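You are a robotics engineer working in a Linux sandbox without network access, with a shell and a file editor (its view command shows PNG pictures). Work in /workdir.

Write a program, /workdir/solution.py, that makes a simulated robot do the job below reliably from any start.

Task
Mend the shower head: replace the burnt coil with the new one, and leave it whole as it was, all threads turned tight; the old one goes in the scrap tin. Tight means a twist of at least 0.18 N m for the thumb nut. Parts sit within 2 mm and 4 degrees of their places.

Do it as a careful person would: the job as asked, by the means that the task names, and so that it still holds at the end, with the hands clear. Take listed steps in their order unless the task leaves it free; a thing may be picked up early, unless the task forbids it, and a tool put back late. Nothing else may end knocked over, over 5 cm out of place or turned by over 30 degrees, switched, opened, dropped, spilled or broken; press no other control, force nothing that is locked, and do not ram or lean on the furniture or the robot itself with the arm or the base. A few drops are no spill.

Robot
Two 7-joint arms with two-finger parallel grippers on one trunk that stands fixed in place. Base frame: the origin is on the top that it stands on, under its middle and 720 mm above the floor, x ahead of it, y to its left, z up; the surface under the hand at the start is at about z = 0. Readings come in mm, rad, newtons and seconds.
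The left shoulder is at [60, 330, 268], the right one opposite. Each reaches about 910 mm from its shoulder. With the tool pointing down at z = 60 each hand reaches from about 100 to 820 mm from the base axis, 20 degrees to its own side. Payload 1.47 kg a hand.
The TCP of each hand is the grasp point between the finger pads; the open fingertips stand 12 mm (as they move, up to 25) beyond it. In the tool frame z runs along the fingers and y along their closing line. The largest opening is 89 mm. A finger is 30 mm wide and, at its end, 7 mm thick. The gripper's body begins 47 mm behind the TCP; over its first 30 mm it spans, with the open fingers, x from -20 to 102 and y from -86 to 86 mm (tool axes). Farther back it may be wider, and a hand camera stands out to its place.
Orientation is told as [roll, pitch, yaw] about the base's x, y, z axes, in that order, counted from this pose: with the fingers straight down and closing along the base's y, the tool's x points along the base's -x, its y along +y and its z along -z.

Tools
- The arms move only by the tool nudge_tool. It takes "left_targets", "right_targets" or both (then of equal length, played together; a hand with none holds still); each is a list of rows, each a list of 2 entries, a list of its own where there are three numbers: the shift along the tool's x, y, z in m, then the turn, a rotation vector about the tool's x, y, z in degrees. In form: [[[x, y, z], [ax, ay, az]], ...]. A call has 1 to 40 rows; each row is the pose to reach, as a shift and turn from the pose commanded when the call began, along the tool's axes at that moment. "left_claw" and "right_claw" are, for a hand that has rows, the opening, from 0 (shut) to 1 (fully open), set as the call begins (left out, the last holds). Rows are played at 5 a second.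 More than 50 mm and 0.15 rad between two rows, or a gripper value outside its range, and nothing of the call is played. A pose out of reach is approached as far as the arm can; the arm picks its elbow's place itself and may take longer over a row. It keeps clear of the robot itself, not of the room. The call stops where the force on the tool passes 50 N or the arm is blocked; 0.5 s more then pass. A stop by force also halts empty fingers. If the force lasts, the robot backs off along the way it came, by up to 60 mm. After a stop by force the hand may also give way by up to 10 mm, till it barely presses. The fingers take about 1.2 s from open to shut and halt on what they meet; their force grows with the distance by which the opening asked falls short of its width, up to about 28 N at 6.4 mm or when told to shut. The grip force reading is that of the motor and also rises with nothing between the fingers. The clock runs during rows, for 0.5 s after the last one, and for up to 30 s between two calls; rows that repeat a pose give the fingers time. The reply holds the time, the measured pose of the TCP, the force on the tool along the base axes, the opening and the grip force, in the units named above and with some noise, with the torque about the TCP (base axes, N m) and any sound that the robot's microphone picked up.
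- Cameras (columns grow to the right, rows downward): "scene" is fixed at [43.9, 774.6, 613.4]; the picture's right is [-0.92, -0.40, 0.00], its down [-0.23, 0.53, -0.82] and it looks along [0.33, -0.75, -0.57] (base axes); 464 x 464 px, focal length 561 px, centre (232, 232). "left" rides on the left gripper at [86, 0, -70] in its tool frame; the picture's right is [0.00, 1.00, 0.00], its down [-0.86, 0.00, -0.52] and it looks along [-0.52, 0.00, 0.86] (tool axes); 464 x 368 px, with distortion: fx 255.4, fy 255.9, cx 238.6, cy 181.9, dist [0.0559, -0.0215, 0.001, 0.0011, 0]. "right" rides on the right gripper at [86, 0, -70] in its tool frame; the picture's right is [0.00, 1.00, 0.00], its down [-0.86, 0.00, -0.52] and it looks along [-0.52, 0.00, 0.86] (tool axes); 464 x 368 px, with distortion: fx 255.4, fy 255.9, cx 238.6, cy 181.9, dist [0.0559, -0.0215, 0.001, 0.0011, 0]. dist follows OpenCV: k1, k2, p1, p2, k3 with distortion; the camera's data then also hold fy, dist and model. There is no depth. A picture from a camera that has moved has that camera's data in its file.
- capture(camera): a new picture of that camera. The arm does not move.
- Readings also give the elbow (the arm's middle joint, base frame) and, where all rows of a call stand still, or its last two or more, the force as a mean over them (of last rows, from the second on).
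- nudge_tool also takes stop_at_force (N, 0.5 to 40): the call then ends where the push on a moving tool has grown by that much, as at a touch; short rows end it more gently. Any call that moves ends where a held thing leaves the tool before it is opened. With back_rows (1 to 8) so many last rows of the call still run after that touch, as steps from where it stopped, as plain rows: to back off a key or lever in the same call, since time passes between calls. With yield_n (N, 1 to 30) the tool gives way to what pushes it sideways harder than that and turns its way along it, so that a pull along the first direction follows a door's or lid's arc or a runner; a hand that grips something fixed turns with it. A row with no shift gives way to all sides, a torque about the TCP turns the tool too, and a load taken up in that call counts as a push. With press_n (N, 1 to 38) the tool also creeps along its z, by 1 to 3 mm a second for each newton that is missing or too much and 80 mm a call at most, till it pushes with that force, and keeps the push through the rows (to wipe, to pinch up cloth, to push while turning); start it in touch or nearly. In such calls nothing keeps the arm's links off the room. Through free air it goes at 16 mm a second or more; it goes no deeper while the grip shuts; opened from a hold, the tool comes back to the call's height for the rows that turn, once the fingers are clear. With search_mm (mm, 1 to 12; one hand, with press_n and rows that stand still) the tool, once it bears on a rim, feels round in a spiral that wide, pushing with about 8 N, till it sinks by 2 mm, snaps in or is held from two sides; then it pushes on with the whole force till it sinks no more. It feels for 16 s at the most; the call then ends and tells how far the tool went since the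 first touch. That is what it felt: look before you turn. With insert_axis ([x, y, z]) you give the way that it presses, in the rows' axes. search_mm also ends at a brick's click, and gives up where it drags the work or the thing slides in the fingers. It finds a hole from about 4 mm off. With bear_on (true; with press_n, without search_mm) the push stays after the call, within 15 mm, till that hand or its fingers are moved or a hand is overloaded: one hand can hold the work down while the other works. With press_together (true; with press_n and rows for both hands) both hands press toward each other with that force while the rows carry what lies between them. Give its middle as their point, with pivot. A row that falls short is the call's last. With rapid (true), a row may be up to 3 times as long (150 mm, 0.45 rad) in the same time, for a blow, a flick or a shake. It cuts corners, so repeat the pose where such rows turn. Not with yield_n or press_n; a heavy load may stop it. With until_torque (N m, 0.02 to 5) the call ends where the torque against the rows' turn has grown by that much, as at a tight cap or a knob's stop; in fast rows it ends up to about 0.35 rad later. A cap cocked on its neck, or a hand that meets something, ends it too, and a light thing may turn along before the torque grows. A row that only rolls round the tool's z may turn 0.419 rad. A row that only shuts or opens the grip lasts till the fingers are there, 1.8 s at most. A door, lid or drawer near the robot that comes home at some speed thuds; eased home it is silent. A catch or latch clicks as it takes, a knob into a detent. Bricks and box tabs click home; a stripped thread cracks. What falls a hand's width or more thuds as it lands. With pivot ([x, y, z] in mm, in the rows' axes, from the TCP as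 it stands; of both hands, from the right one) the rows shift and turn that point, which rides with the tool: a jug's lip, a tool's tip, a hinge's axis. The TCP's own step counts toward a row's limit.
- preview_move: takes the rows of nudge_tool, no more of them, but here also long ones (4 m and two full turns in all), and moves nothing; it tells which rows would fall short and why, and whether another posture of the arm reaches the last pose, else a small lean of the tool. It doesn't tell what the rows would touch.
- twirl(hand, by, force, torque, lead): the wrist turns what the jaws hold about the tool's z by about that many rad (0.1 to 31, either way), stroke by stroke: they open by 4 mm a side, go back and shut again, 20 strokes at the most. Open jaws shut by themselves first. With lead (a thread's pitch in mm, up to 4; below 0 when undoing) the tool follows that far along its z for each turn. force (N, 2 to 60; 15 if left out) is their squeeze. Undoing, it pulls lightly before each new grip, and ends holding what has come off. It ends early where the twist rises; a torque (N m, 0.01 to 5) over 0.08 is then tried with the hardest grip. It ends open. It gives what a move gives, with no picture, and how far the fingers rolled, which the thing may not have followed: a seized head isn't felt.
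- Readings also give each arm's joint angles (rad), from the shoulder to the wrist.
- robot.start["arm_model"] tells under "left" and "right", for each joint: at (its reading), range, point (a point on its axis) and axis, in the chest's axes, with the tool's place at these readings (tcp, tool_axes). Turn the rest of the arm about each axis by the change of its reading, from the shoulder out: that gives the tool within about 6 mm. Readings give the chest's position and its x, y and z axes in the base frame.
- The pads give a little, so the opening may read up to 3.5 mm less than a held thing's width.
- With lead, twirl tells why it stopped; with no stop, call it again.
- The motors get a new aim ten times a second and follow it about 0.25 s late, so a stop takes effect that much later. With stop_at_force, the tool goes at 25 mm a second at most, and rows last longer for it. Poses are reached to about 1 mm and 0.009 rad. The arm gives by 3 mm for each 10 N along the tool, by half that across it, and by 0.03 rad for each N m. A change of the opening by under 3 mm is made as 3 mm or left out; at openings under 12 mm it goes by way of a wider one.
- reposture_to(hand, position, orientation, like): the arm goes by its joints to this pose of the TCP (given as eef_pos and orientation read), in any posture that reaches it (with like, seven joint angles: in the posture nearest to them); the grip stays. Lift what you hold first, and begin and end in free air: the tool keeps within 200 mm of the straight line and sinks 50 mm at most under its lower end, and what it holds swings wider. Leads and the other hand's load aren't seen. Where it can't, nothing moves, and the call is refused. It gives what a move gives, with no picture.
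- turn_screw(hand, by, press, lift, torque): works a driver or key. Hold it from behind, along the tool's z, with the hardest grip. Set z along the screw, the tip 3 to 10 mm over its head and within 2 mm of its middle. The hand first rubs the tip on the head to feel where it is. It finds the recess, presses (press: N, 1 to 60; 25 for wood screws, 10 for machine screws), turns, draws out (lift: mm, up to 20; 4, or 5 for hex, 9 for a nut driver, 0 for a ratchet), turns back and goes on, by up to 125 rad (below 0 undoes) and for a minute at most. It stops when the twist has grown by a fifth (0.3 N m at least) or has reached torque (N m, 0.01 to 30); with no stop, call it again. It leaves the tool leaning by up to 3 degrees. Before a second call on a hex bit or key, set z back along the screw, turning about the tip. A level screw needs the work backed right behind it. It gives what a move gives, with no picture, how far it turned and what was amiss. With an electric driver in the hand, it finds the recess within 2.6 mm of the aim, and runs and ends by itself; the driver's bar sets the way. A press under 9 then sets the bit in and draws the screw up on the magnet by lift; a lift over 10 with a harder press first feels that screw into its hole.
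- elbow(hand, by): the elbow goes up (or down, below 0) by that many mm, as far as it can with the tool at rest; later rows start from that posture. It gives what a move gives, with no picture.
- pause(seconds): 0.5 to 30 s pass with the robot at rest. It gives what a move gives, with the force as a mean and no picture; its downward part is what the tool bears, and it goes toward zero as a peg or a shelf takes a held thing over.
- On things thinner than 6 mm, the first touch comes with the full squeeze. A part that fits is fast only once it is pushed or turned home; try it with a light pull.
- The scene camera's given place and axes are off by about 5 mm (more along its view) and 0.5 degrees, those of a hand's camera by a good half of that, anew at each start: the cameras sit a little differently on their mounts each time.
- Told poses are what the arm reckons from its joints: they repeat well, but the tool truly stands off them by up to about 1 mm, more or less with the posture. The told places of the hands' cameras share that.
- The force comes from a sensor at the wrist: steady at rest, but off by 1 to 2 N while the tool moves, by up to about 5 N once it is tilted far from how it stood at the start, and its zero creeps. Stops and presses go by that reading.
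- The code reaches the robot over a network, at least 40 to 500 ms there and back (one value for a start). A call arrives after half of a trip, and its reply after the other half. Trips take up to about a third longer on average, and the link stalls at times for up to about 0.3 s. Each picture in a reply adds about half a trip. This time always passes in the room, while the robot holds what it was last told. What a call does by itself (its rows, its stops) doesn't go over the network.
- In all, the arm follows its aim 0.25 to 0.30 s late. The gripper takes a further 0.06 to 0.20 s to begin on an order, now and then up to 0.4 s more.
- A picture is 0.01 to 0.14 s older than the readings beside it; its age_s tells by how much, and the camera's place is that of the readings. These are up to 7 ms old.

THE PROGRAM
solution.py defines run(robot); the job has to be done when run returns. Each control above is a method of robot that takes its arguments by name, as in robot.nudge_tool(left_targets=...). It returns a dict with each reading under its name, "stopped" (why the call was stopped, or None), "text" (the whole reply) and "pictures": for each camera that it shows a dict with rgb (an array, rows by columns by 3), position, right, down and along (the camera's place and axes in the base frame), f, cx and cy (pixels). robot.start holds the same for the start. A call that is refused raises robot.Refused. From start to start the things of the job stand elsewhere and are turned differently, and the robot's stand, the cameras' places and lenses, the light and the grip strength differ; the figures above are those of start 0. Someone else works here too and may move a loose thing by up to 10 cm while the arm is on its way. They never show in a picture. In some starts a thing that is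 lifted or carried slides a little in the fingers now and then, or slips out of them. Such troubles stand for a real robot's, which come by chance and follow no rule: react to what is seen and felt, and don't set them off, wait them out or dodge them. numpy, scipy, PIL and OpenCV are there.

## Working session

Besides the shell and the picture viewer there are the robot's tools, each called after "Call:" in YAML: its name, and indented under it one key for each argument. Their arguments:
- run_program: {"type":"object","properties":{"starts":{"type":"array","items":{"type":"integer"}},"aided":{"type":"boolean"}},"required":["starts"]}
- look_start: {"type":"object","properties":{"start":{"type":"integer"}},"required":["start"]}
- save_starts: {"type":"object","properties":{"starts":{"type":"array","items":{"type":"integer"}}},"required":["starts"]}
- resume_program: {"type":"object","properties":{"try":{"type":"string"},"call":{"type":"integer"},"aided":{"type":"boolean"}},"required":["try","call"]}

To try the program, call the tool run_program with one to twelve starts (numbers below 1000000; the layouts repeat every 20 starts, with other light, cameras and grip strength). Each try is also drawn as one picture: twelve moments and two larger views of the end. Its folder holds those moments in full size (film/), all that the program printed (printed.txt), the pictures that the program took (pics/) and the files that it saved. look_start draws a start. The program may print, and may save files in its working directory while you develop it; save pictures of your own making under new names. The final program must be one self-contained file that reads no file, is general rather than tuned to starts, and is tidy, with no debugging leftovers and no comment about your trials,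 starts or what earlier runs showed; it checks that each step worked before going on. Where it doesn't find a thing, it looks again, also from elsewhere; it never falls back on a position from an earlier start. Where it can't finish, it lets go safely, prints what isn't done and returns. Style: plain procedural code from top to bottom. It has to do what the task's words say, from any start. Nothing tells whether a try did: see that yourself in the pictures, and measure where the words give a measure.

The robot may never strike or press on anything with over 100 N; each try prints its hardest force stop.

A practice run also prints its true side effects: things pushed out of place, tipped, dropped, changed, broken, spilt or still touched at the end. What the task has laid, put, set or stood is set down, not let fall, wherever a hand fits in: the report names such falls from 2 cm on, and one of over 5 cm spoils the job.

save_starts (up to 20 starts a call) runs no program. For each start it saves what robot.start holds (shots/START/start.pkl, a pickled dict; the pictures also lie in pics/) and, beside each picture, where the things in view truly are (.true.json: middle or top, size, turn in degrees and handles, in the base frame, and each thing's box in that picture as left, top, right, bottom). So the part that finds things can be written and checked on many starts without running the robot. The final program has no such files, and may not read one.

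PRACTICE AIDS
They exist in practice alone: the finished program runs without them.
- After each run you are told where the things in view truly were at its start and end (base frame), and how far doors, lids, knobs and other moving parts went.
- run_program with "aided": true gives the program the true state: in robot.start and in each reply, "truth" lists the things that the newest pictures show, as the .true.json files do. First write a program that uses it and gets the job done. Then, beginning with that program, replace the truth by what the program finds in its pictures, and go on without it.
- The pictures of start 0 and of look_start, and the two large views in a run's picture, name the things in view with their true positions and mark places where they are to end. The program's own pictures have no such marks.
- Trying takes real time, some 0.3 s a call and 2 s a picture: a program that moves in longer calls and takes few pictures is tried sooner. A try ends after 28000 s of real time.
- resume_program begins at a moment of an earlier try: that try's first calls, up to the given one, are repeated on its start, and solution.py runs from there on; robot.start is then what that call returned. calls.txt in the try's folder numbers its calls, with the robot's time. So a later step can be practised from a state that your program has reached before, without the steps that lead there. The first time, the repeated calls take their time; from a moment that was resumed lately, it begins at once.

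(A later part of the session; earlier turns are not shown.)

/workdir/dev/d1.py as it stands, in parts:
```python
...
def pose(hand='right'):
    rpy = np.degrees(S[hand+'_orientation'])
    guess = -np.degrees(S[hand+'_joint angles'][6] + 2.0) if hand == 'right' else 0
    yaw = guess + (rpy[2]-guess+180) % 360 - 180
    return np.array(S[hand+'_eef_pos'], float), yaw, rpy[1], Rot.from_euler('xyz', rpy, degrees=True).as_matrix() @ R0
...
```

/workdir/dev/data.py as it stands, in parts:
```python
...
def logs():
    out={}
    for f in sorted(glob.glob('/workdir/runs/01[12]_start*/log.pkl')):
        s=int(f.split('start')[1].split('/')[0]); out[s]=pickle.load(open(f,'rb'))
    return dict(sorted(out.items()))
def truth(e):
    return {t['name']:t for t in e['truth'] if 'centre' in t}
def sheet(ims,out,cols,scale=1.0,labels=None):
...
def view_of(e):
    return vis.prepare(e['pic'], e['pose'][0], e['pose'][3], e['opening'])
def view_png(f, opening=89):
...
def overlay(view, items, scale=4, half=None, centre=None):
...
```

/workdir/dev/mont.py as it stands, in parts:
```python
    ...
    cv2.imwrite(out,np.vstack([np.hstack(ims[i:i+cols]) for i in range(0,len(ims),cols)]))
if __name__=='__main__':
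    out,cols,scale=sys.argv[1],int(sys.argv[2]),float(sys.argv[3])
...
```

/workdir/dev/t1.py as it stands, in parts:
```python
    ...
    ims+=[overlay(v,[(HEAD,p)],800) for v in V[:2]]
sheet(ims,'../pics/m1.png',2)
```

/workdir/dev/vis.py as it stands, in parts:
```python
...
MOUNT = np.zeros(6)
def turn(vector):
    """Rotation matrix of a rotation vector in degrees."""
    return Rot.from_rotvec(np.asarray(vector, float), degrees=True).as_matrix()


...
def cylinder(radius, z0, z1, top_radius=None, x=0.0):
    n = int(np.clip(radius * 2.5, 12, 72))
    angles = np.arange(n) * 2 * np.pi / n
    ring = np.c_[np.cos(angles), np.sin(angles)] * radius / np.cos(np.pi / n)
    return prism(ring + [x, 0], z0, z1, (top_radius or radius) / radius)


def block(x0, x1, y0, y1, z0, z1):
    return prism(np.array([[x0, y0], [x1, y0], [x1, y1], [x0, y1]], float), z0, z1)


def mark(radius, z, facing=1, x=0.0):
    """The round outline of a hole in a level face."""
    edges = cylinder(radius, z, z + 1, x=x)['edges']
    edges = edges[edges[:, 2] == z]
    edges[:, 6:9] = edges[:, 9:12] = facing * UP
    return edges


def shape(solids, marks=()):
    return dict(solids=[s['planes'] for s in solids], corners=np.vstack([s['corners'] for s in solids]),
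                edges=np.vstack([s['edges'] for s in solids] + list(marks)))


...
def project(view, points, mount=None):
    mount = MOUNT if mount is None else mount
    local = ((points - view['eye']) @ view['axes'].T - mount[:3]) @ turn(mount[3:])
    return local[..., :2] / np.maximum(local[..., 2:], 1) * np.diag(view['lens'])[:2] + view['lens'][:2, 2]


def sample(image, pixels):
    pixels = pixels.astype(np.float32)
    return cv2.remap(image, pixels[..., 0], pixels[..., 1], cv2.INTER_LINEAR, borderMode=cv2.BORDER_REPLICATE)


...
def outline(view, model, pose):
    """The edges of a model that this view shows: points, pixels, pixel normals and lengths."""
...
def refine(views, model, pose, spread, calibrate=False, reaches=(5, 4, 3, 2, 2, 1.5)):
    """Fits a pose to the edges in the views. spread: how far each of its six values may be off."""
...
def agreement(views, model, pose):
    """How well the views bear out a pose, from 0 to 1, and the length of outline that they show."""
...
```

View /workdir/pics/m1.png

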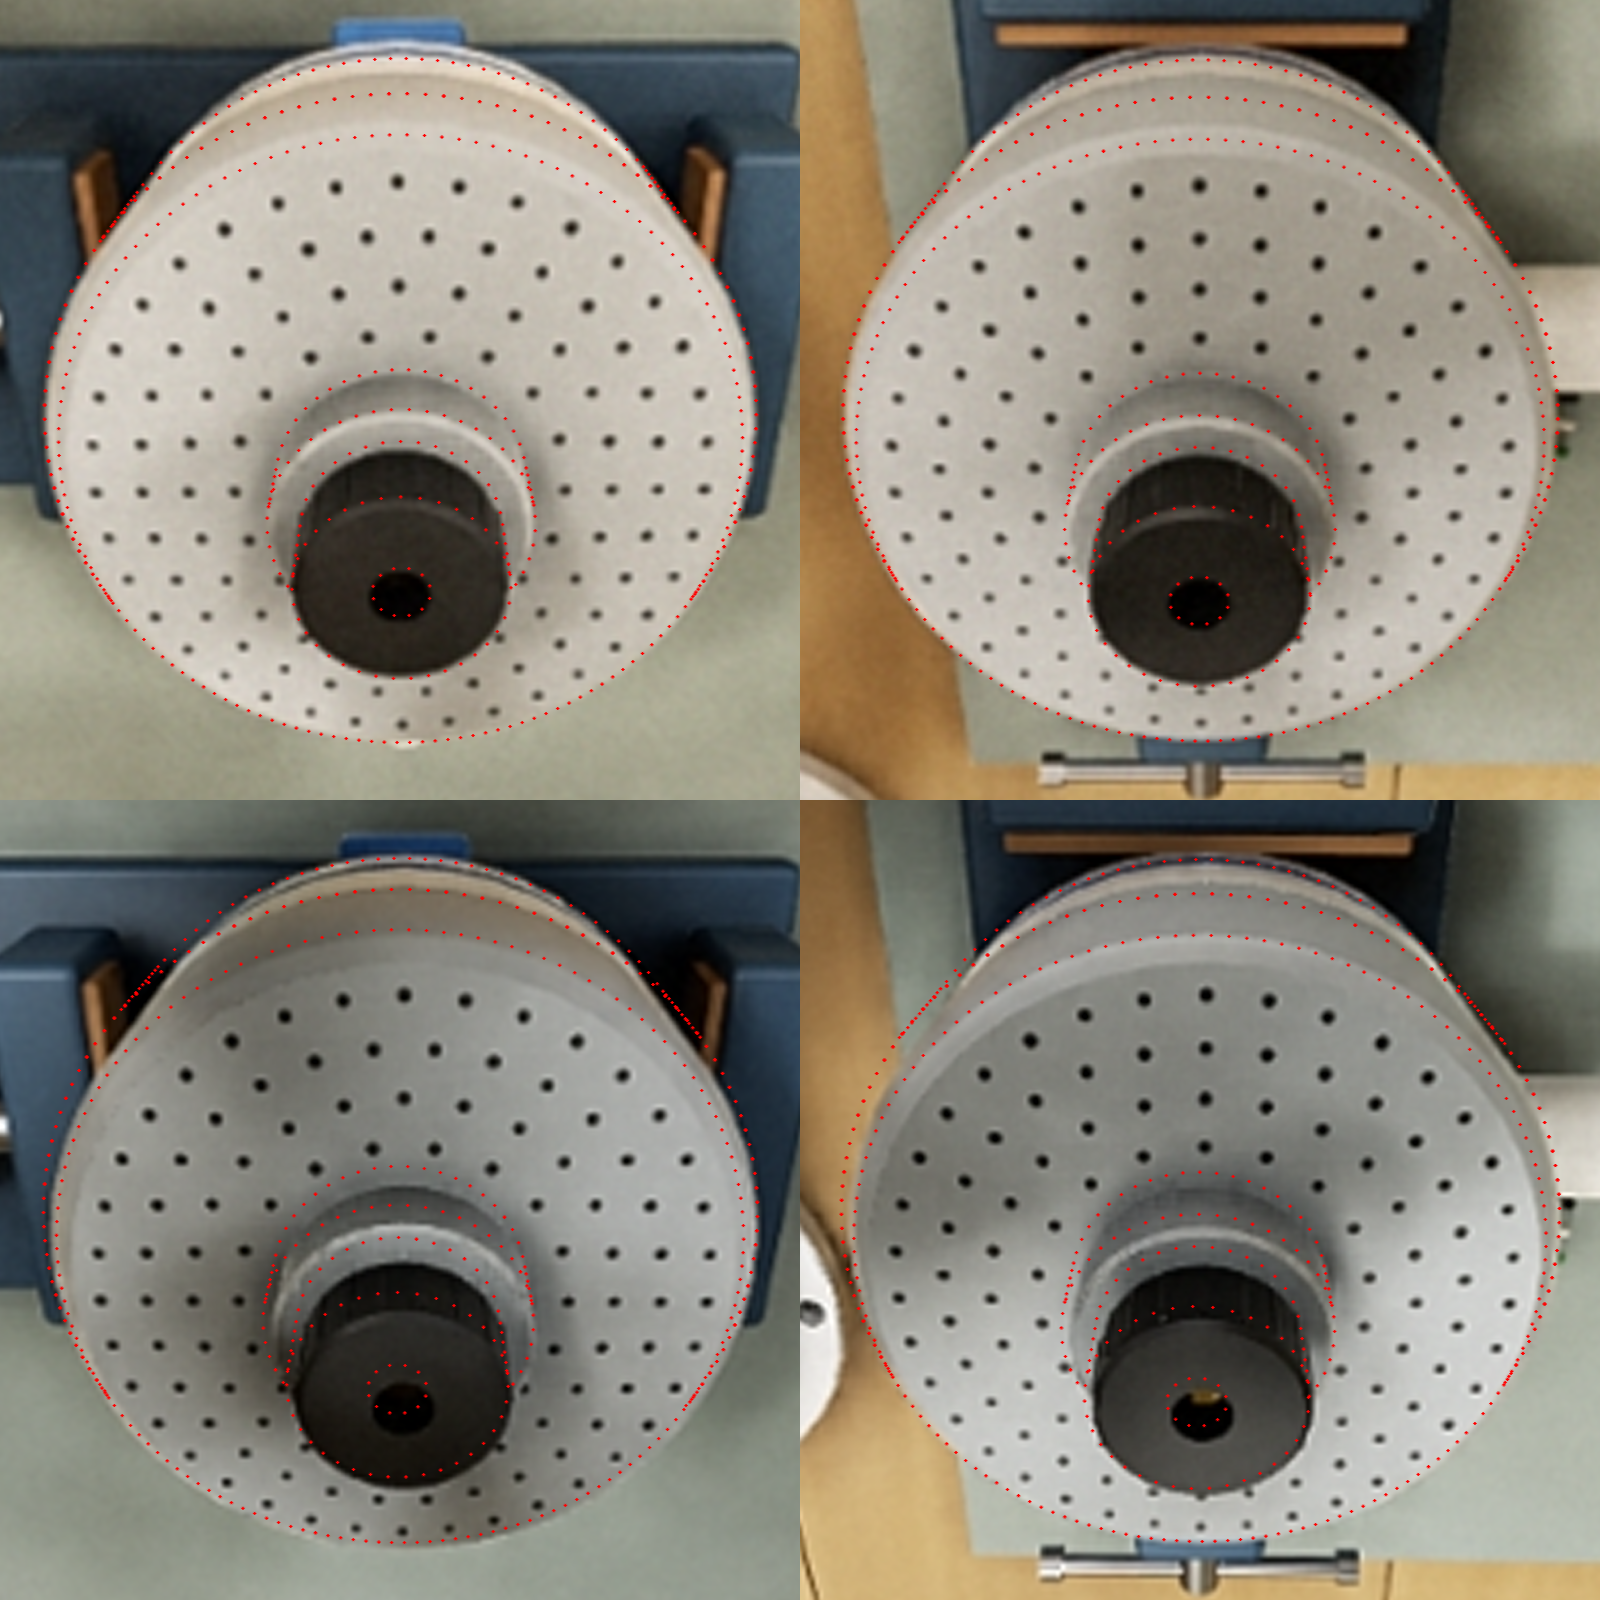

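```bash
cd /workdir/dev && cat >> vis.py <<'E'


def onto_level(view, pixels, z, mount=None):
    """Where the rays through these pixels meet the level z."""
    mount = MOUNT if mount is None else mount
    flat = (pixels - view['lens'][:2, 2]) / np.diag(view['lens'])[:2]
    rays = np.c_[flat, np.ones(len(flat))] @ turn(mount[3:]).T @ view['axes']
    eye = view['eye'] + mount[:3] @ view['axes']
    return eye + rays * (z - eye[2]) / rays[:, 2:]


def dark_dots(view):
    """Pixel positions of small dark spots."""
    grey = np.sqrt(view['rgb'].mean(2) + 4)
    depth = cv2.GaussianBlur(cv2.morphologyEx(grey, cv2.MORPH_BLACKHAT, np.ones((7, 7))), (0, 0), 0.9)
    peaks = (depth >= cv2.dilate(depth, np.ones((7, 7)))) & (depth > 0.7)
    row, col = np.nonzero(peaks[1:-1, 1:-1])
    row, col = row + 1, col + 1
    found = []
    for index, (down, right) in ((col, (0, 1)), (row, (1, 0))):
        before, middle, after = (depth[row + k * down, col + k * right] for k in (-1, 0, 1))
        found.append(index + (before - after) / (before - 2 * middle + after - 1e-6) / 2)
    return np.array(found).T
E
cat > t2.py <<'E'
from data import *
from vis import *
from scipy.optimize import least_squares
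L=logs()
l=L[0]; h=np.array([*truth(l[2])['thumb nut']['centre'][:2]])
for s in (0,24,22):
  l=L[s]; h=np.array([*truth(l[2])['thumb nut']['centre'][:2]])
  for e in l[2:6:3]:
    v=view_of(e); d=dark_dots(v); P=onto_level(v,d,115)[:,:2]-h
    P=P[np.linalg.norm(P,axis=1)<54]
    best=max(((np.abs(np.exp(2j*np.pi*np.linalg.norm(P-[x,y],axis=1)/sp).sum()),x,y,sp) for x in np.arange(-5,5,.25) for y in np.arange(-5,5,.25) for sp in (6.5,7,7.5,8)))
    r=np.linalg.norm(P-best[1:3],axis=1)
    print(s,len(P),best,np.histogram(r,np.arange(20,54,1))[0])
E
python3 t2.py
```

```text
0 117 (np.float64(104.88506636518872), np.float64(0.0), np.float64(-1.25), 7) [ 3  1  0  0  1 14  0  0  0  0  0  0  7 14  0  1  0  0  0  0 30  0  0  0
  0  0  0 36  0  0  0  0  0]
0 110 (np.float64(102.01630137584253), np.float64(-0.75), np.float64(2.0), 7.5) [ 0  0  0  0  0  5  9  0  0  0  0  0  0 24  0  0  0  0  0  0 30  0  0  0
  0  0  0 35  1  0  0  0  0]
24 113 (np.float64(104.66369330692497), np.float64(-3.0), np.float64(0.75), 7.5) [ 2  2  0  1  0  1 13  0  0  0  0  0  0 21  0  0  0  0  0  0  5 25  0  0
  0  0  0  0 36  0  0  0  0]
24 109 (np.float64(102.91416269320902), np.float64(1.75), np.float64(0.25), 7.5) [ 0  0  0  0  0  0 14  0  0  0  0  0  0 24  0  0  0  0  0  0  0 30  0  0
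  0  0  0  0 36  0  0  0  0]
22 111 (np.float64(100.8995281330691), np.float64(-2.75), np.float64(-0.25), 7.5) [ 1  2  1  0  1  0 14  0  0  0  0  0  0 19  0  0  0  0  0  0 18 12  0  0
  0  0  0  0 36  0  0  0  0]
22 100 (np.float64(93.23773956195483), np.float64(3.0), np.float64(-0.25), 7.5) [ 0  0  0  0  0  0 10  0  0  0  0  0  0 22  0  0  0  0  0  0 17 11  0  0
  0  0  0  0 33  0  0  0  0]
```

```bash
cd /workdir/dev && cat > t2.py <<'E'
from data import *
from vis import *
from scipy.optimize import least_squares
L=logs()
D={}
RINGS=np.array([26,33.3,40.6,48])
for s,l in L.items():
  h=np.array([*truth(l[2])['thumb nut']['centre'][:2]])
  D[s]=(h,[])
  for e in l[2:6]:
    v=view_of(e); d=dark_dots(v); P=onto_level(v,d,115)[:,:2]-h
    k=np.linalg.norm(P,axis=1)<54; P=P[k]; d=d[k]
    best=max(((np.exp(-(np.linalg.norm(P-[x,y],axis=1)[:,None]-RINGS)**2).sum(),x,y) for x in np.arange(-6,6,.5) for y in np.arange(-6,6,.5)))
    r=np.linalg.norm(P-best[1:3],axis=1); j=np.abs(r[:,None]-RINGS).argmin(1); ok=np.abs(r-RINGS[j])<1.6
    D[s][1].append(({k:v[k] for k in ('lens','eye','axes')},d[ok],j[ok]))
S=list(D)
def res1(s,g,x):
    h,obs=D[s]
    return np.concatenate([(np.linalg.norm(onto_level(v,d,g[4],x[2:])[:,:2]-h-x[:2],axis=1)-g[j])/0.15 for v,d,j in obs]+[x[2:5]/2*3,x[5:]/0.25*3])
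def res(p):
    return np.concatenate([res1(s,p[:5],p[5+8*i:13+8*i]) for i,s in enumerate(S)])
r=least_squares(res,np.r_[RINGS,115,np.zeros(8*len(S))],loss='soft_l1')
p=r.x; print(p[:5])
np.set_printoptions(precision=2,suppress=True,linewidth=150)
for i,s in enumerate(S):
    x=p[5+8*i:13+8*i]; e=res1(s,p[:5],x)[:-6]*0.15
    print(s,x,'rms',np.sqrt(np.mean(e**2)).round(3),len(e))
pickle.dump({s:(D[s][0]+p[5+8*i:7+8*i],p[7+8*i:13+8*i]) for i,s in enumerate(S)},open('cal.pkl','wb'))
E
time python3 t2.py
```

```text
[ 26.45136111  33.87736513  41.29992431  48.72058766 115.92134441]
0 [-0.08  0.21  0.41  0.63 -5.48 -0.    0.32  0.06] rms 0.104 406
1 [-0.77  0.12 -5.33  5.66  0.26  0.26  0.32  0.03] rms 0.167 375
2 [-0.65 -0.59 -3.03 -0.23 -1.69 -0.11 -0.08 -0.02] rms 0.132 405
3 [-0.79  0.77  0.72  2.23 -2.96  0.07  0.01 -0.02] rms 0.125 396
4 [-0.28 -0.54  1.89  0.62  5.94 -0.23  0.   -0.02] rms 0.402 196
5 [-0.04 -0.31 -1.62 -0.66 -1.44  0.01 -0.05 -0.02] rms 0.197 409
7 [-0.57 -0.47  0.69  1.89 -4.32 -0.18  0.03 -0.07] rms 0.135 406
9 [-0.23  0.1  -1.18 -0.66 -5.75 -0.19  0.28  0.05] rms 0.111 382
10 [-1.1  -0.47 -0.55  2.04 -0.18  0.04 -0.14 -0.04] rms 0.227 413
12 [-0.07  0.3  -0.01 -0.38 -1.81 -0.2  -0.   -0.  ] rms 0.157 407
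13 [ 0.54 -0.18 -0.45 -3.15  0.32 -0.23 -0.37 -0.03] rms 0.46 249
16 [ 0.56  0.16 -0.98 -1.5   5.63 -0.5   0.01  0.02] rms 0.683 193
17 [-0.41 -0.04  0.1  -3.54 -4.22  0.08  0.02  0.04] rms 0.136 404
22 [ 0.01 -0.23  0.12  1.96 -0.91 -0.29 -0.03 -0.03] rms 0.163 391
24 [-0.74  0.25 -1.55  1.74  0.   -0.22  0.31  0.11] rms 0.182 406
30 [-0.18  0.4  -1.6  -0.09  1.14  0.24  0.    0.02] rms 0.475 248
real	0m27.032s
user	0m25.371s
sys	0m0.369s
```

```bash
cd /workdir/dev && cat > t2.py <<'E'
from data import *
from vis import *
from scipy.optimize import least_squares
L=logs()
D={}
RINGS=np.array([26.5,33.9,41.3,48.7])
G=np.stack(np.meshgrid(*[np.arange(-14,14.1,1)]*2),-1).reshape(-1,2)
for s,l in L.items():
  h=np.array([*truth(l[2])['thumb nut']['centre'][:2]])
  D[s]=(h,[])
  for e in l[2:6]:
    v=view_of(e); d=dark_dots(v); P=onto_level(v,d,115)[:,:2]-h
    k=np.linalg.norm(P,axis=1)<68; d=d[k]
    best=(0,)
    for z in np.arange(103,128,2.):
        P=onto_level(v,d,z)[:,:2]; c=onto_level(v,project(v,np.array([[*h,115.]])),z)[:,:2]
        gap=np.linalg.norm(P[None]-(c+G)[:,None],axis=2)[...,None]-RINGS
        sc=np.exp(-np.abs(gap).min(2)**2).sum(1); i=sc.argmax()
        if sc[i]>best[0]: best=(sc[i],np.abs(gap[i]))
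    j=best[1].argmin(1); ok=best[1].min(1)<1.3
    D[s][1].append(({k:v[k] for k in ('lens','eye','axes')},d[ok],j[ok]))
S=list(D)
def res1(s,g,x):
    h,obs=D[s]
    return np.concatenate([(np.linalg.norm(onto_level(v,d,g[4],x[2:])[:,:2]-h-x[:2],axis=1)-g[j])/0.15 for v,d,j in obs]+[x[2:5]/[2,2,4],x[5:]/0.25])
def res(p):
    return np.concatenate([res1(s,p[:5],p[5+8*i:13+8*i]) for i,s in enumerate(S)])
r=least_squares(res,np.r_[RINGS,115,np.zeros(8*len(S))],loss='soft_l1')
p=r.x; print(p[:5])
np.set_printoptions(precision=2,suppress=True,linewidth=150)
for i,s in enumerate(S):
    x=p[5+8*i:13+8*i]; e=res1(s,p[:5],x)[:-6]*0.15
    print(s,x,'rms',np.sqrt(np.mean(e**2)).round(3),len(e))
print(p[5:].reshape(-1,8).mean(0),p[5:].reshape(-1,8).std(0))
pickle.dump({s:(D[s][0]+p[5+8*i:7+8*i],p[7+8*i:13+8*i]) for i,s in enumerate(S)},open('cal.pkl','wb'))
pickle.dump(D,open('dots.pkl','wb'))
E
time python3 t2.py
```

```text
[ 26.44396167  33.85105555  41.26587516  48.6797539  120.79350893]
0 [-0.09  0.2   0.72  3.22 -9.51  0.02  0.21  0.26] rms 0.104 406
1 [-0.79  0.11 -5.81  8.18 -3.73  0.25  0.48 -0.19] rms 0.136 392
2 [-0.68 -0.6  -3.    2.22 -5.71 -0.12 -0.1   0.04] rms 0.118 405
3 [-0.79  0.77  0.63  4.76 -6.99  0.07  0.05 -0.13] rms 0.129 396
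4 [-0.29 -0.51  1.81  3.09  2.1  -0.22  0.02 -0.06] rms 0.074 402
5 [-0.05 -0.32 -1.75  1.93 -5.47  0.03 -0.01 -0.08] rms 0.13 407
7 [-0.56 -0.48 -1.85  4.53 -8.37 -0.14  0.9  -1.52] rms 0.095 405
9 [-0.23  0.11 -1.29  1.84 -9.78 -0.2   0.32 -0.02] rms 0.133 383
10 [-1.09 -0.46 -0.57  4.62 -4.2   0.06 -0.12 -0.11] rms 0.134 408
12 [-0.08  0.31 -0.01  2.14 -5.84 -0.19 -0.01  0.01] rms 0.099 405
13 [ 0.6  -0.14 -0.15 -0.9  -3.18 -0.24 -0.48  0.04] rms 0.201 409
16 [ 0.64  0.13 -1.13  1.03  2.04 -0.44  0.06 -0.01] rms 0.122 399
17 [-0.41 -0.03  0.37 -0.93 -8.25  0.11 -0.06  0.15] rms 0.138 409
22 [ 0.01 -0.23 -0.01  4.5  -4.94 -0.28  0.01 -0.1 ] rms 0.121 390
24 [-0.75  0.25 -1.4   4.28 -4.03 -0.21  0.26  0.21] rms 0.097 404
30 [-0.21  0.36 -1.72  2.41 -2.45  0.27  0.06  0.05] rms 0.164 408
[-0.3  -0.03 -0.95  2.93 -4.89 -0.08  0.1  -0.09] [0.47 0.37 1.72 2.2  3.38 0.19 0.29 0.39]
real	0m23.191s
user	0m27.014s
sys	0m0.458s
```

```bash
cd /workdir/dev && cat > t3.py <<'E'
from data import *
from vis import *
from scipy.optimize import least_squares
np.set_printoptions(precision=2,suppress=True,linewidth=150)
D=pickle.load(open('dots.pkl','rb'))
RINGS=np.array([26.45,33.86,41.28,48.69])
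cal={}
for s,(h,obs) in D.items():
    def res(x):
        e=np.concatenate([(np.linalg.norm(onto_level(v,d,115,x[2:])[:,:2]-h-x[:2],axis=1)-RINGS[j])/0.3 for v,d,j in obs])
        return np.r_[np.sign(e)*np.sqrt(np.log1p(e*e)),x[2:5]/[2,2,4],x[5:]/0.25]
    x=least_squares(res,np.zeros(8)).x
    print(s,x); cal[s]=(h+x[:2],x[2:])
A=np.array([c[1] for c in cal.values()]); print(A.mean(0),A.std(0))
pickle.dump(cal,open('cal.pkl','wb'))
L=logs()
def profile(items, rs, zs):
    ang=np.radians(np.arange(0,360,6.)); acc=np.zeros((len(zs),len(rs)))
    for v,c,m in items:
        Z,R,A=np.meshgrid(zs,rs,ang,indexing='ij')
        P=np.stack([R*np.cos(A),R*np.sin(A),Z],-1)+c
        Q=np.stack([R*np.cos(A+.01),R*np.sin(A+.01),Z],-1)+c
        p=project(v,P,m); t=project(v,Q,m)-p; t/=np.linalg.norm(t,axis=-1,keepdims=True)+1e-9
        T=sample(v['tensor'],p.reshape(len(zs),-1,2)).reshape(*Z.shape,3)
        a=T[...,0]*t[...,1]**2-2*T[...,1]*t[...,0]*t[...,1]+T[...,2]*t[...,0]**2
        st=np.sqrt(np.maximum(a-2*(T[...,0]+T[...,2]-a),0))
        acc+=(st/(st+.3)).mean(2)
    return acc/len(items)
def show(acc,rs,zs,k=4):
    im=cv2.applyColorMap((acc/acc.max()*255).astype(np.uint8)[::-1],cv2.COLORMAP_TURBO)[...,::-1]
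    im=cv2.resize(im,None,fx=k,fy=k,interpolation=cv2.INTER_NEAREST).copy()
    pk=(acc>=cv2.dilate(acc,np.ones((7,7))))&(acc>0.3*acc.max())
    o=sorted([(round(acc[i,j],2),round(rs[j],2),round(zs[i],2)) for i,j in zip(*np.nonzero(pk))])[::-1][:14]
    print([tuple(map(float,a)) for a in o])
    for a,r,z in o: cv2.putText(im,f'{r:.1f},{z:.1f}',(int((r-rs[0])/(rs[1]-rs[0])*k),int((zs[-1]-z)/(zs[1]-zs[0])*k)),0,0.4,(255,255,255),1)
    return im
if __name__=='__main__':
    items=[(view_of(e),np.r_[cal[s][0],0],cal[s][1]) for s in (0,1,4,7,12,13,22,24) for e in L[s][:6]]
    rs=np.arange(2,64,.25); zs=np.arange(70,150,.33)
    sheet([show(profile(items,rs,zs),rs,zs)],'../pics/m1.png',1)
E
time python3 t3.py
```

```text
0 [-0.07  0.22  0.61  0.18 -4.6   0.01  0.25  0.16]
1 [-0.79  0.13 -5.1   5.13  1.16  0.25  0.23  0.17]
2 [-0.65 -0.59 -2.93 -0.68 -0.82 -0.09 -0.11  0.02]
3 [-0.79  0.77  0.67  1.78 -2.08  0.08  0.03 -0.04]
4 [-0.28 -0.52  1.83  0.15  7.01 -0.2   0.02 -0.04]
5 [-0.04 -0.31 -1.59 -1.14 -0.55  0.01 -0.05 -0.01]
7 [-0.57 -0.47  0.6   1.42 -3.45 -0.17  0.06 -0.12]
9 [-0.24  0.1  -1.06 -1.11 -4.87 -0.18  0.24  0.13]
10 [-1.1  -0.47 -0.6   1.57  0.71  0.05 -0.12 -0.07]
12 [-0.07  0.3  -0.   -0.84 -0.92 -0.19 -0.   -0.  ]
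13 [ 0.59 -0.16 -0.6  -3.81  1.73 -0.22 -0.33 -0.13]
16 [ 0.66  0.11 -1.06 -1.88  6.95 -0.42  0.04  0.03]
17 [-0.41 -0.04  0.12 -3.96 -3.34  0.1   0.02  0.06]
22 [ 0.01 -0.23  0.11  1.52 -0.02 -0.28 -0.02 -0.04]
24 [-0.74  0.25 -1.39  1.27  0.89 -0.22  0.26  0.19]
30 [-0.23  0.36 -1.72 -0.64  2.47  0.26  0.05  0.08]
[-0.76 -0.06  0.02 -0.08  0.04  0.02] [1.59 2.17 3.38 0.19 0.15 0.1 ]
[(0.72, 4.25, 144.25), (0.69, 14.75, 143.59), (0.6, 56.5, 111.25), (0.59, 58.0, 108.61), (0.55, 15.5, 130.39), (0.5, 53.25, 115.21), (0.44, 59.75, 86.83), (0.43, 19.0, 131.05), (0.42, 19.5, 125.77), (0.39, 59.25, 73.3), (0.37, 22.0, 119.5), (0.36, 20.25, 114.88), (0.31, 23.75, 129.73), (0.31, 10.5, 135.34)]
real	0m39.984s
user	0m33.610s
sys	0m5.844s
```

View /workdir/pics/m1.png

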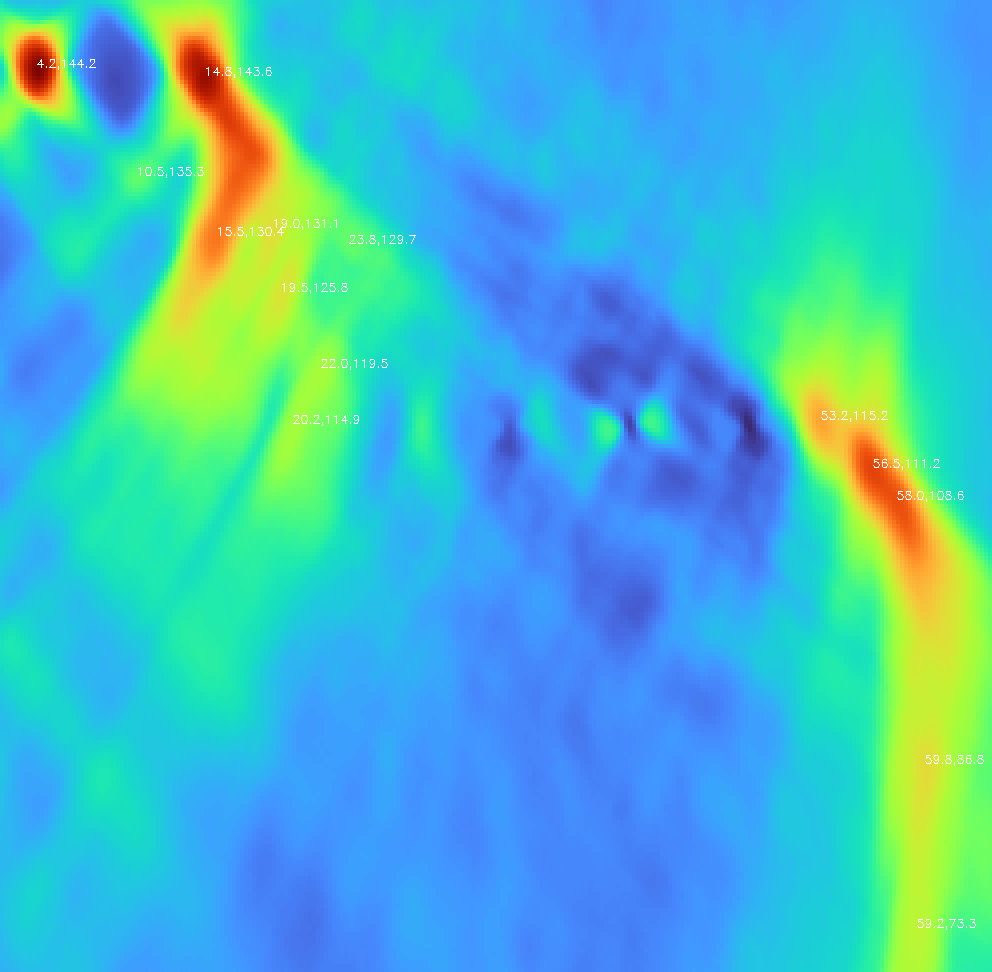

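```bash
cd /workdir/dev && sed -i 's/onto_level(v,d,115,x/onto_level(v,d,115.5,x/' t3.py && sed -i "s/^if __name__=='__main__':/if 0:/" t3.py && python3 t3.py | tail -1 && cat >> vis.py <<'E'


def rough_scores(view, model, pose, shifts):
    """How much edge the view has where the model's outline would be, for each shift of the pose."""
    points, _, normals, length = outline(view, model, pose)
    pixels = np.rint(project(view, points[::2] + shifts[:, None])).astype(int)
    facing = np.rint(np.arctan2(normals[::2, 1], normals[::2, 0]) * 12 / np.pi).astype(int) % 12
    rows, cols = view['rgb'].shape[:2]
    strength = view['oriented'][facing, pixels[..., 1].clip(0, rows - 1), pixels[..., 0].clip(0, cols - 1)]
    return strength @ length[::2], length[::2].sum()


def grid(span, step):
    steps = np.arange(-span, span + step / 2, step)
    return np.array([[x, y, 0] for x in steps for y in steps], float)
E
cat > t4.py <<'E'
from data import *
from vis import *
np.set_printoptions(precision=1,suppress=True,linewidth=150)
L=logs(); cal=pickle.load(open('cal.pkl','rb'))
def coil(a=18,b=10,f=8,w=15,r=16.5,t=33,h=36,hole=4.6):
    return shape([block(-a,a,-b,b,0,f),cylinder(w,f,t),cylinder(r,t,h)],[mark(hole,h),mark(hole,0,-1),mark(2.5,0,-1,12),mark(2.5,0,-1,-12)])
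C=coil()
ims=[];P={}
for s in (2,10,22,4,0,17):
    MOUNT[:]=cal[s][1]; l=L[s]; T=truth(l[6])['new coil']
    V=[view_of(e) for e in l[6:10 if s!=4 else 9]]
    c=np.array(T['centre'],float); H=[]
    if T['tilt']>60: atts=[turn([0,0,h])@turn([0,90,0])@turn([0,0,r]) for h in range(0,360,12) for r in range(0,180,20)]
    elif T['tilt']>5: atts=[turn([0,0,h])@turn([0,21,0])@turn([0,0,r]) for h in range(0,360,30) for r in range(0,180,15)]
    else: atts=[turn([0,0,T['yaw']])]
    G=grid(3,1.5)
    for A in atts:
        p=(c-A@[0,0,18],A); r=[rough_scores(v,C,p,G) for v in V[1:]]
        sc=sum(a for a,b in r)/sum(b for a,b in r); H.append((sc.max(),p[0]+G[sc.argmax()],A))
    H.sort(key=lambda h:-h[0])
    R=[refine(V,C,h[1:],[3,3,3,10,10,10]) for h in H[:5]]
    p=max(R,key=lambda p:agreement(V,C,p)[0]); P[s]=p
    print(s,T['centre'],T['yaw'],T['tilt'],'|',p[0]+p[1]@[0,0,18],'axis',(p[1][:,2]*100),'long',p[1][:,0]*100,agreement(V,C,p)[0])
    ims+=[overlay(v,[(C,p)],300) for v in V[-3:]]
sheet(ims,'../pics/m1.png',6)
pickle.dump(P,open('coilposes.pkl','wb'))
E
time python3 t4.py
```

```text
[-0.76  0.19 -0.41 -0.08  0.04  0.02] [1.59 2.17 3.38 0.19 0.15 0.1 ]
2 [114.0, 33.0, 17.0] -71.0 90 | [114.4  31.9  18.3] axis [-94.6 -32.4   2. ] long [ 29.4 -83.2  47. ] 0.6052885151458683
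10 [169.0, 82.0, 16.0] -117.0 90 | [167.8  80.7  17.3] axis [-89.2  45.2   2.5] long [-45.1 -89.2   1.1] 0.6081115926494728
22 [114.0, 33.0, 17.0] -71.0 90 | [114.5  32.7  18.4] axis [-94.1 -33.7   2. ] long [ 30.6 -82.7  47.1] 0.5499359874989019
4 [190.0, -23.0, 24.0] 31.0 21 | [189.8 -23.   25.9] axis [-30.8   0.   95.1] long [-85.3 -44.3 -27.6] 0.5335995164354953
0 [195.0, 52.0, 27.0] -32.0 0 | [195.6  52.5  28.5] axis [  2.1   0.8 100. ] long [ 84.3 -53.8  -1.4] 0.5246087594613402
17 [206.0, 110.0, 27.0] -78.0 0 | [207.7 109.7  28.6] axis [  1.   2. 100.] long [ 20.9 -97.8   1.8] 0.5445744089663451
real	0m4.307s
user	0m3.926s
sys	0m0.251s
```

View /workdir/pics/m1.png

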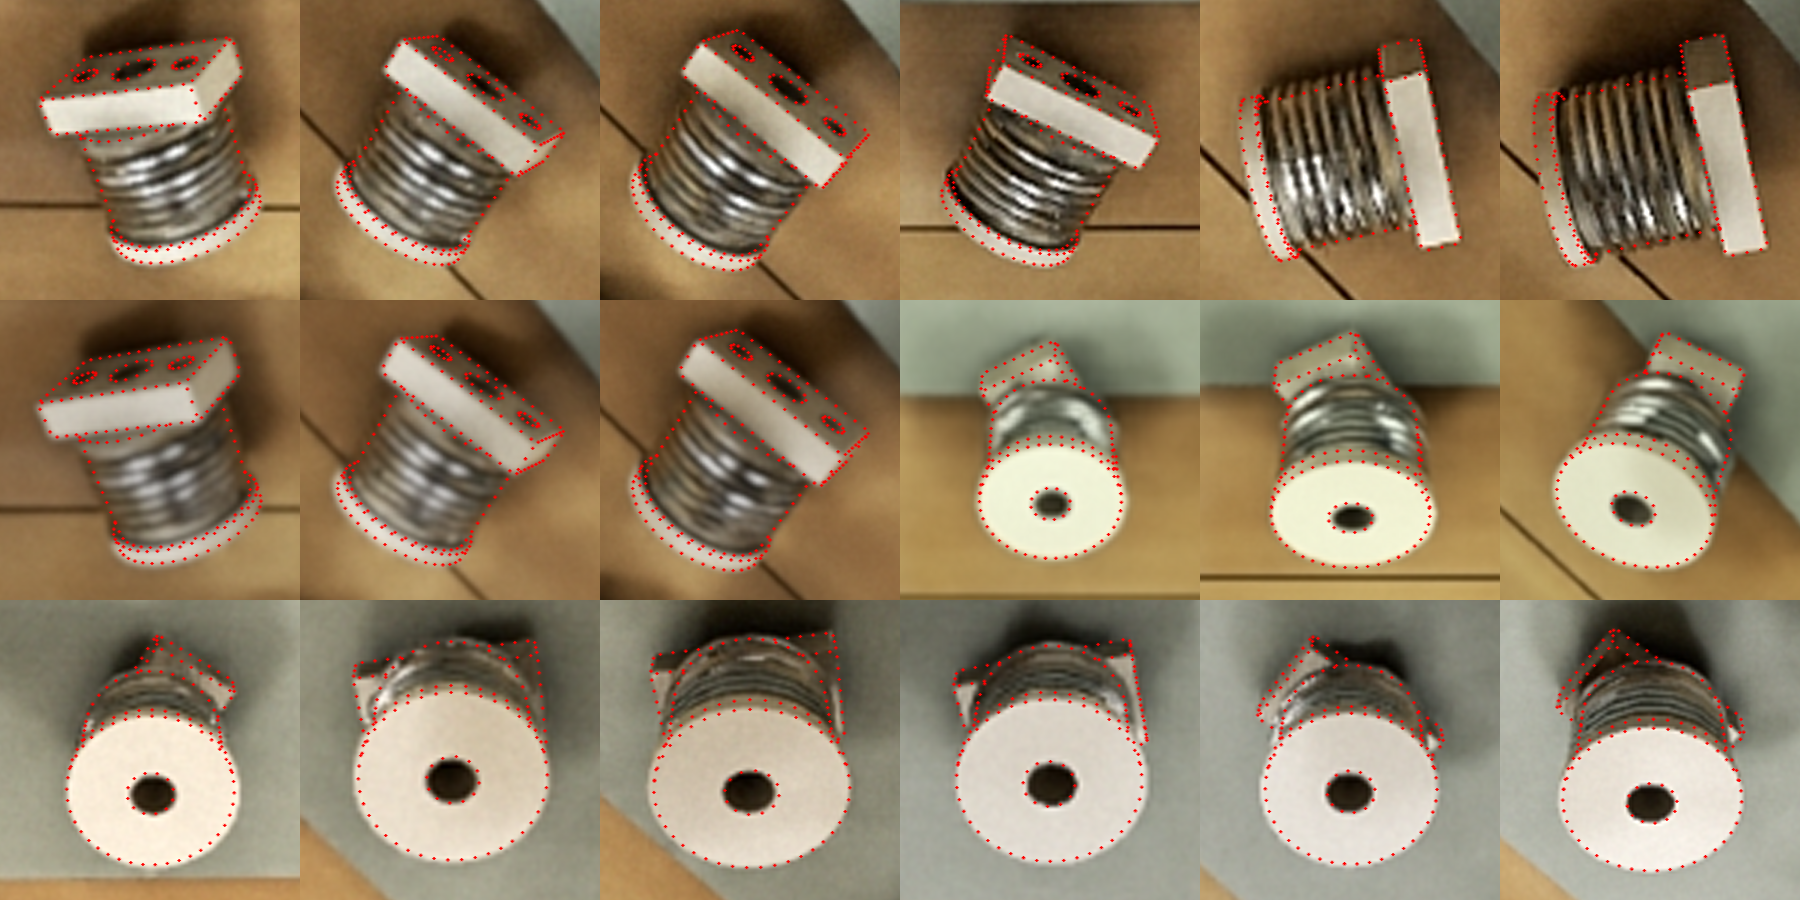

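```bash
cd /workdir/dev && cat > t5.py <<'E'
from data import *
from vis import *
np.set_printoptions(precision=1,suppress=True,linewidth=150)
L=logs(); cal=pickle.load(open('cal.pkl','rb')); P=pickle.load(open('coilposes.pkl','rb'))
def coil(a=18,b=10,f=8,w=15,r=16.5,t=33,h=36,hole=4.6,ph=2.5,px=12):
    return shape([block(-a,a,-b,b,0,f),cylinder(w,f,t),cylinder(r,t,h)],[mark(hole,h),mark(hole,0,-1),mark(ph,0,-1,px),mark(ph,0,-1,-px)])
par=dict(a=18,b=10,f=7.5,w=15,r=16.5,t=33,h=36,hole=4.6,ph=2.5,px=12)
items=[]
for s in (2,10,22,30,4,24,0,17,1,3,5,9,13):
    l=L[s]; T=truth(l[6])['new coil']; V=[view_of(e) for e in l[7:10 if s!=4 else 9]]
    p=P.get(s,P.get(s-20)) or (np.r_[T['centre'][:2],9.],turn([0,0,T['yaw']]))
    items.append([s,V,p,T])
for it in range(3):
    C=coil(**par)
    for I in items:
        MOUNT[:]=cal[I[0]][1]; I[2]=refine(I[1],C,I[2],[2,2,2,3,3,5])
    for k in par:
        if k=='h': continue
        vals=par[k]+np.array([-.8,-.4,-.2,0,.2,.4,.8]); sc=[]
        for v in vals:
            C=coil(**{**par,k:v}); t=0
            for I in items:
                MOUNT[:]=cal[I[0]][1]; t+=agreement(I[1],C,I[2])[0]
            sc.append(t/len(items))
        par[k]=round(float(vals[np.argmax(sc)]),2)
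    print(par,max(sc))
C=coil(**par)
for s,V,p,T in items:
    MOUNT[:]=cal[s][1]
    print(s,T['centre'],T['yaw'],T['tilt'],'|',p[0]+p[1]@[0,0,18]-T['centre'],'axis',(p[1][:,2]*100),'yaw',np.degrees(np.arctan2(p[1][1,0],p[1][0,0])).round(1),agreement(V,C,p)[0].round(2))
E
time python3 t5.py
```

```text
{'a': 18.0, 'b': 10.0, 'f': 7.7, 'w': 15.8, 'r': 16.9, 't': 32.2, 'h': 36, 'hole': 4.2, 'ph': 2.3, 'px': 11.6} 0.5821899958856102
{'a': 18.0, 'b': 10.0, 'f': 7.7, 'w': 16.2, 'r': 17.1, 't': 32.0, 'h': 36, 'hole': 4.0, 'ph': 2.1, 'px': 11.6} 0.6213149055937174
{'a': 18.0, 'b': 10.0, 'f': 7.9, 'w': 16.2, 'r': 17.1, 't': 32.0, 'h': 36, 'hole': 4.2, 'ph': 2.1, 'px': 11.8} 0.6295204675516156
2 [114.0, 33.0, 17.0] -71.0 90 | [ 0.2 -1.   0.7] axis [-94.9 -31.6   0.9] yaw -71.3 0.67
10 [169.0, 82.0, 16.0] -117.0 90 | [-1.1 -1.   1.3] axis [-89.1  45.3   1.1] yaw -116.9 0.7
22 [114.0, 33.0, 17.0] -71.0 90 | [0.2 0.1 1.1] axis [-94.6 -32.4   0.7] yaw -70.9 0.63
30 [169.0, 82.0, 16.0] -117.0 90 | [-1.   0.1  1.5] axis [-89.   45.6   0.3] yaw -117.1 0.7
4 [190.0, -23.0, 24.0] 31.0 21 | [-0.3 -0.6  1.1] axis [-34.5  -0.2  93.9] yaw -149.8 0.63
24 [190.0, -23.0, 24.0] 31.0 21 | [-0.9 -0.3  0.5] axis [-34.7   0.6  93.8] yaw -149.2 0.59
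0 [195.0, 52.0, 27.0] -32.0 0 | [-0.1  0.1  0.2] axis [  0.8   0.7 100. ] yaw -31.8 0.66
17 [206.0, 110.0, 27.0] -78.0 0 | [ 0.9 -0.6  0.5] axis [  0.6   1.3 100. ] yaw -78.6 0.63
1 [196.0, 55.0, 27.0] -76.0 0 | [-0.4 -0.8  1.2] axis [ -0.4   1.  100. ] yaw -75.4 0.57
3 [227.0, -18.0, 27.0] 77.0 0 | [-0.6  0.4  0.9] axis [ 4.2  1.5 99.9] yaw 75.7 0.54
5 [224.0, 24.0, 27.0] -54.0 0 | [-0.1 -0.3  0.6] axis [  1.3   1.1 100. ] yaw -54.2 0.66
9 [207.0, -35.0, 27.0] 23.0 0 | [-0.1  0.1  1.1] axis [  2.1   1.5 100. ] yaw 24.4 0.56
13 [168.0, 0.0, 27.0] 135.0 0 | [-0.5 -0.2 -0.5] axis [  2.    1.8 100. ] yaw 135.0 0.64
real	0m10.242s
user	0m9.166s
sys	0m0.909s
```

```bash
cd /workdir/dev && cat > t6.py <<'E'
from data import *
from vis import *
np.set_printoptions(precision=1,suppress=True,linewidth=150)
L=logs(); cal=pickle.load(open('cal.pkl','rb'))
def pv(run,n,op=89): return view_png(glob.glob(f'../runs/{run:03d}_start0/pics/{n:03d}_right.png')[0],op)
I3=np.eye(3); ims=[]
def opt(make,par,items,spread,fixed=(),its=3):
    items=[list(i) for i in items]
    for it in range(its):
        C=make(**par)
        for I in items:
            MOUNT[:]=cal[I[0]][1]; I[2]=refine(I[1],C,I[2],spread)
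        for k in par:
            if k in fixed: continue
            vals=par[k]+np.array([-2,-1.4,-.8,-.4,-.2,0,.2,.4,.8,1.4,2]); sc=[]
            for v in vals:
                C=make(**{**par,k:v}); t=0
                for I in items:
                    MOUNT[:]=cal[I[0]][1]; t+=agreement(I[1],C,I[2])[0]
                sc.append(t/len(items))
            par[k]=round(float(vals[np.argmax(sc)]),2)
    print(make.__name__,par,max(sc)); C=make(**par)
    for I in items[:4]:
        MOUNT[:]=cal[I[0]][1]; print('   ',I[2][0],agreement(I[1],C,I[2])[0].round(2)); ims.append(overlay(I[1][-1],[(C,I[2])],450))
    while len(ims)%4: ims.append(ims[-1]*0)
def at(x,y,z): return np.array([x,y,z],float),I3
H=cal[0][0]
def nut(r,h,hole): return shape([cylinder(r,0,h)],[mark(hole,h)])
opt(nut,dict(r=15,h=16,hole=4.2),[(0,[pv(6,78,50),pv(7,132,72)],at(380,-130,9)),(0,[pv(6,70,30)],at(225,-110,200-27.5))]+[(s,[view_of(e) for e in L[s][2:6]],at(*cal[s][0],129)) for s in (1,13,24)],[1,1,0,0,0,0])
def plate(r0,r1,z1,r2,z2,hub,h,hole): return shape([cylinder(r0,0,z1,r1),cylinder(r1,z1,z2,r2),cylinder(hub,z2,h)],[mark(hole,h)])
opt(plate,dict(r0=58,r1=57,z1=33,r2=53.3,z2=37.5,hub=20,h=51,hole=4.8),[(0,[pv(6,108),pv(6,104,60)],at(349.5,60,9)),(0,[pv(7,135),pv(7,160,34),pv(9,195,34)],at(349.5,60,9)),(0,[pv(6,96,40)],at(225,-110,220-63.3)),(0,[pv(10,259,40)],at(225,-110,215-63.3))],[2,2,0.3,0,0,0])
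def chamber(r,h,r2,z1,hole): return shape([cylinder(r,0,z1),cylinder(r,z1,h,r2)],[mark(hole,h)])
opt(chamber,dict(r=27,h=52,r2=25.5,z1=49.5,hole=4.5),[(0,[pv(7,162,34),pv(7,132,72)],at(370.5,-220,9)),(0,[pv(7,162,34),pv(7,140)],at(370.5,-220,9)),(0,[pv(7,124,54)],at(225,-110,220-59)),(0,[pv(10,239,54)],at(225,-110,215-59))],[2,2,0.3,0,0,0])
def body(ro,ri,z,ped,zp,px,pr,ph,sr):
    return shape([cylinder(ped,zp-8,zp),cylinder(sr,zp,138),cylinder(pr,zp,zp+ph,x=px),cylinder(pr,zp,zp+ph,x=-px)],[mark(ro,z),mark(ri,z)])
Z=turn([0,0,90])
opt(body,dict(ro=57,ri=53,z=88,ped=23,zp=69,px=12,pr=1.8,ph=6,sr=4),[(0,[v],(np.r_[H,0],Z)) for v in (pv(7,160,34),pv(7,162,34),pv(8,169,34),pv(9,198,34))],[.3,.3,0,0,0,0])
sheet(ims,'../pics/m1.png',4)
E
time python3 t6.py
```

```text
nut {'r': 14.6, 'h': 15.2, 'hole': 4.0} 0.6450664754910247
    [ 380.1 -129.1    9. ] 0.64
    [ 225.2 -109.7  172.5] 0.59
    [ 224.1 -159.9  129. ] 0.64
    [ 225.4 -260.1  129. ] 0.68
plate {'r0': 58.2, 'r1': 57.0, 'z1': 33.8, 'r2': 52.7, 'z2': 38.1, 'hub': 20.0, 'h': 51.0, 'hole': 4.2} 0.38567861404065834
    [348.8  60.8   9.2] 0.47
    [349.3  61.6   9.4] 0.52
    [ 223.3 -109.6  156.7] 0.19
    [ 226.7 -109.8  150.9] 0.36
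chamber {'r': 27.0, 'h': 52.0, 'r2': 25.9, 'z1': 49.1, 'hole': 4.5} 0.6314602514200709
    [ 370.8 -219.3    8.8] 0.65
    [ 371.1 -219.5    8.7] 0.6
    [ 224.9 -110.   160.5] 0.63
    [ 225.1 -109.2  155. ] 0.65
body {'ro': 57.2, 'ri': 53.4, 'z': 87.0, 'ped': 22.4, 'zp': 71.8, 'px': 11.6, 'pr': 1.8, 'ph': 2.0, 'sr': 3.2} 0.6500352242864355
    [ 223.7 -109.6    0. ] 0.62
    [ 224.8 -108.4    0. ] 0.66
    [ 224.2 -107.7   -0. ] 0.68
    [ 223.4 -109.6    0. ] 0.64/workdir/dev/vis.py:19: RuntimeWarning: invalid value encountered in divide
  sides /= np.linalg.norm(sides, axis=1, keepdims=True)

real	0m21.721s
user	0m21.073s
sys	0m0.459s
```

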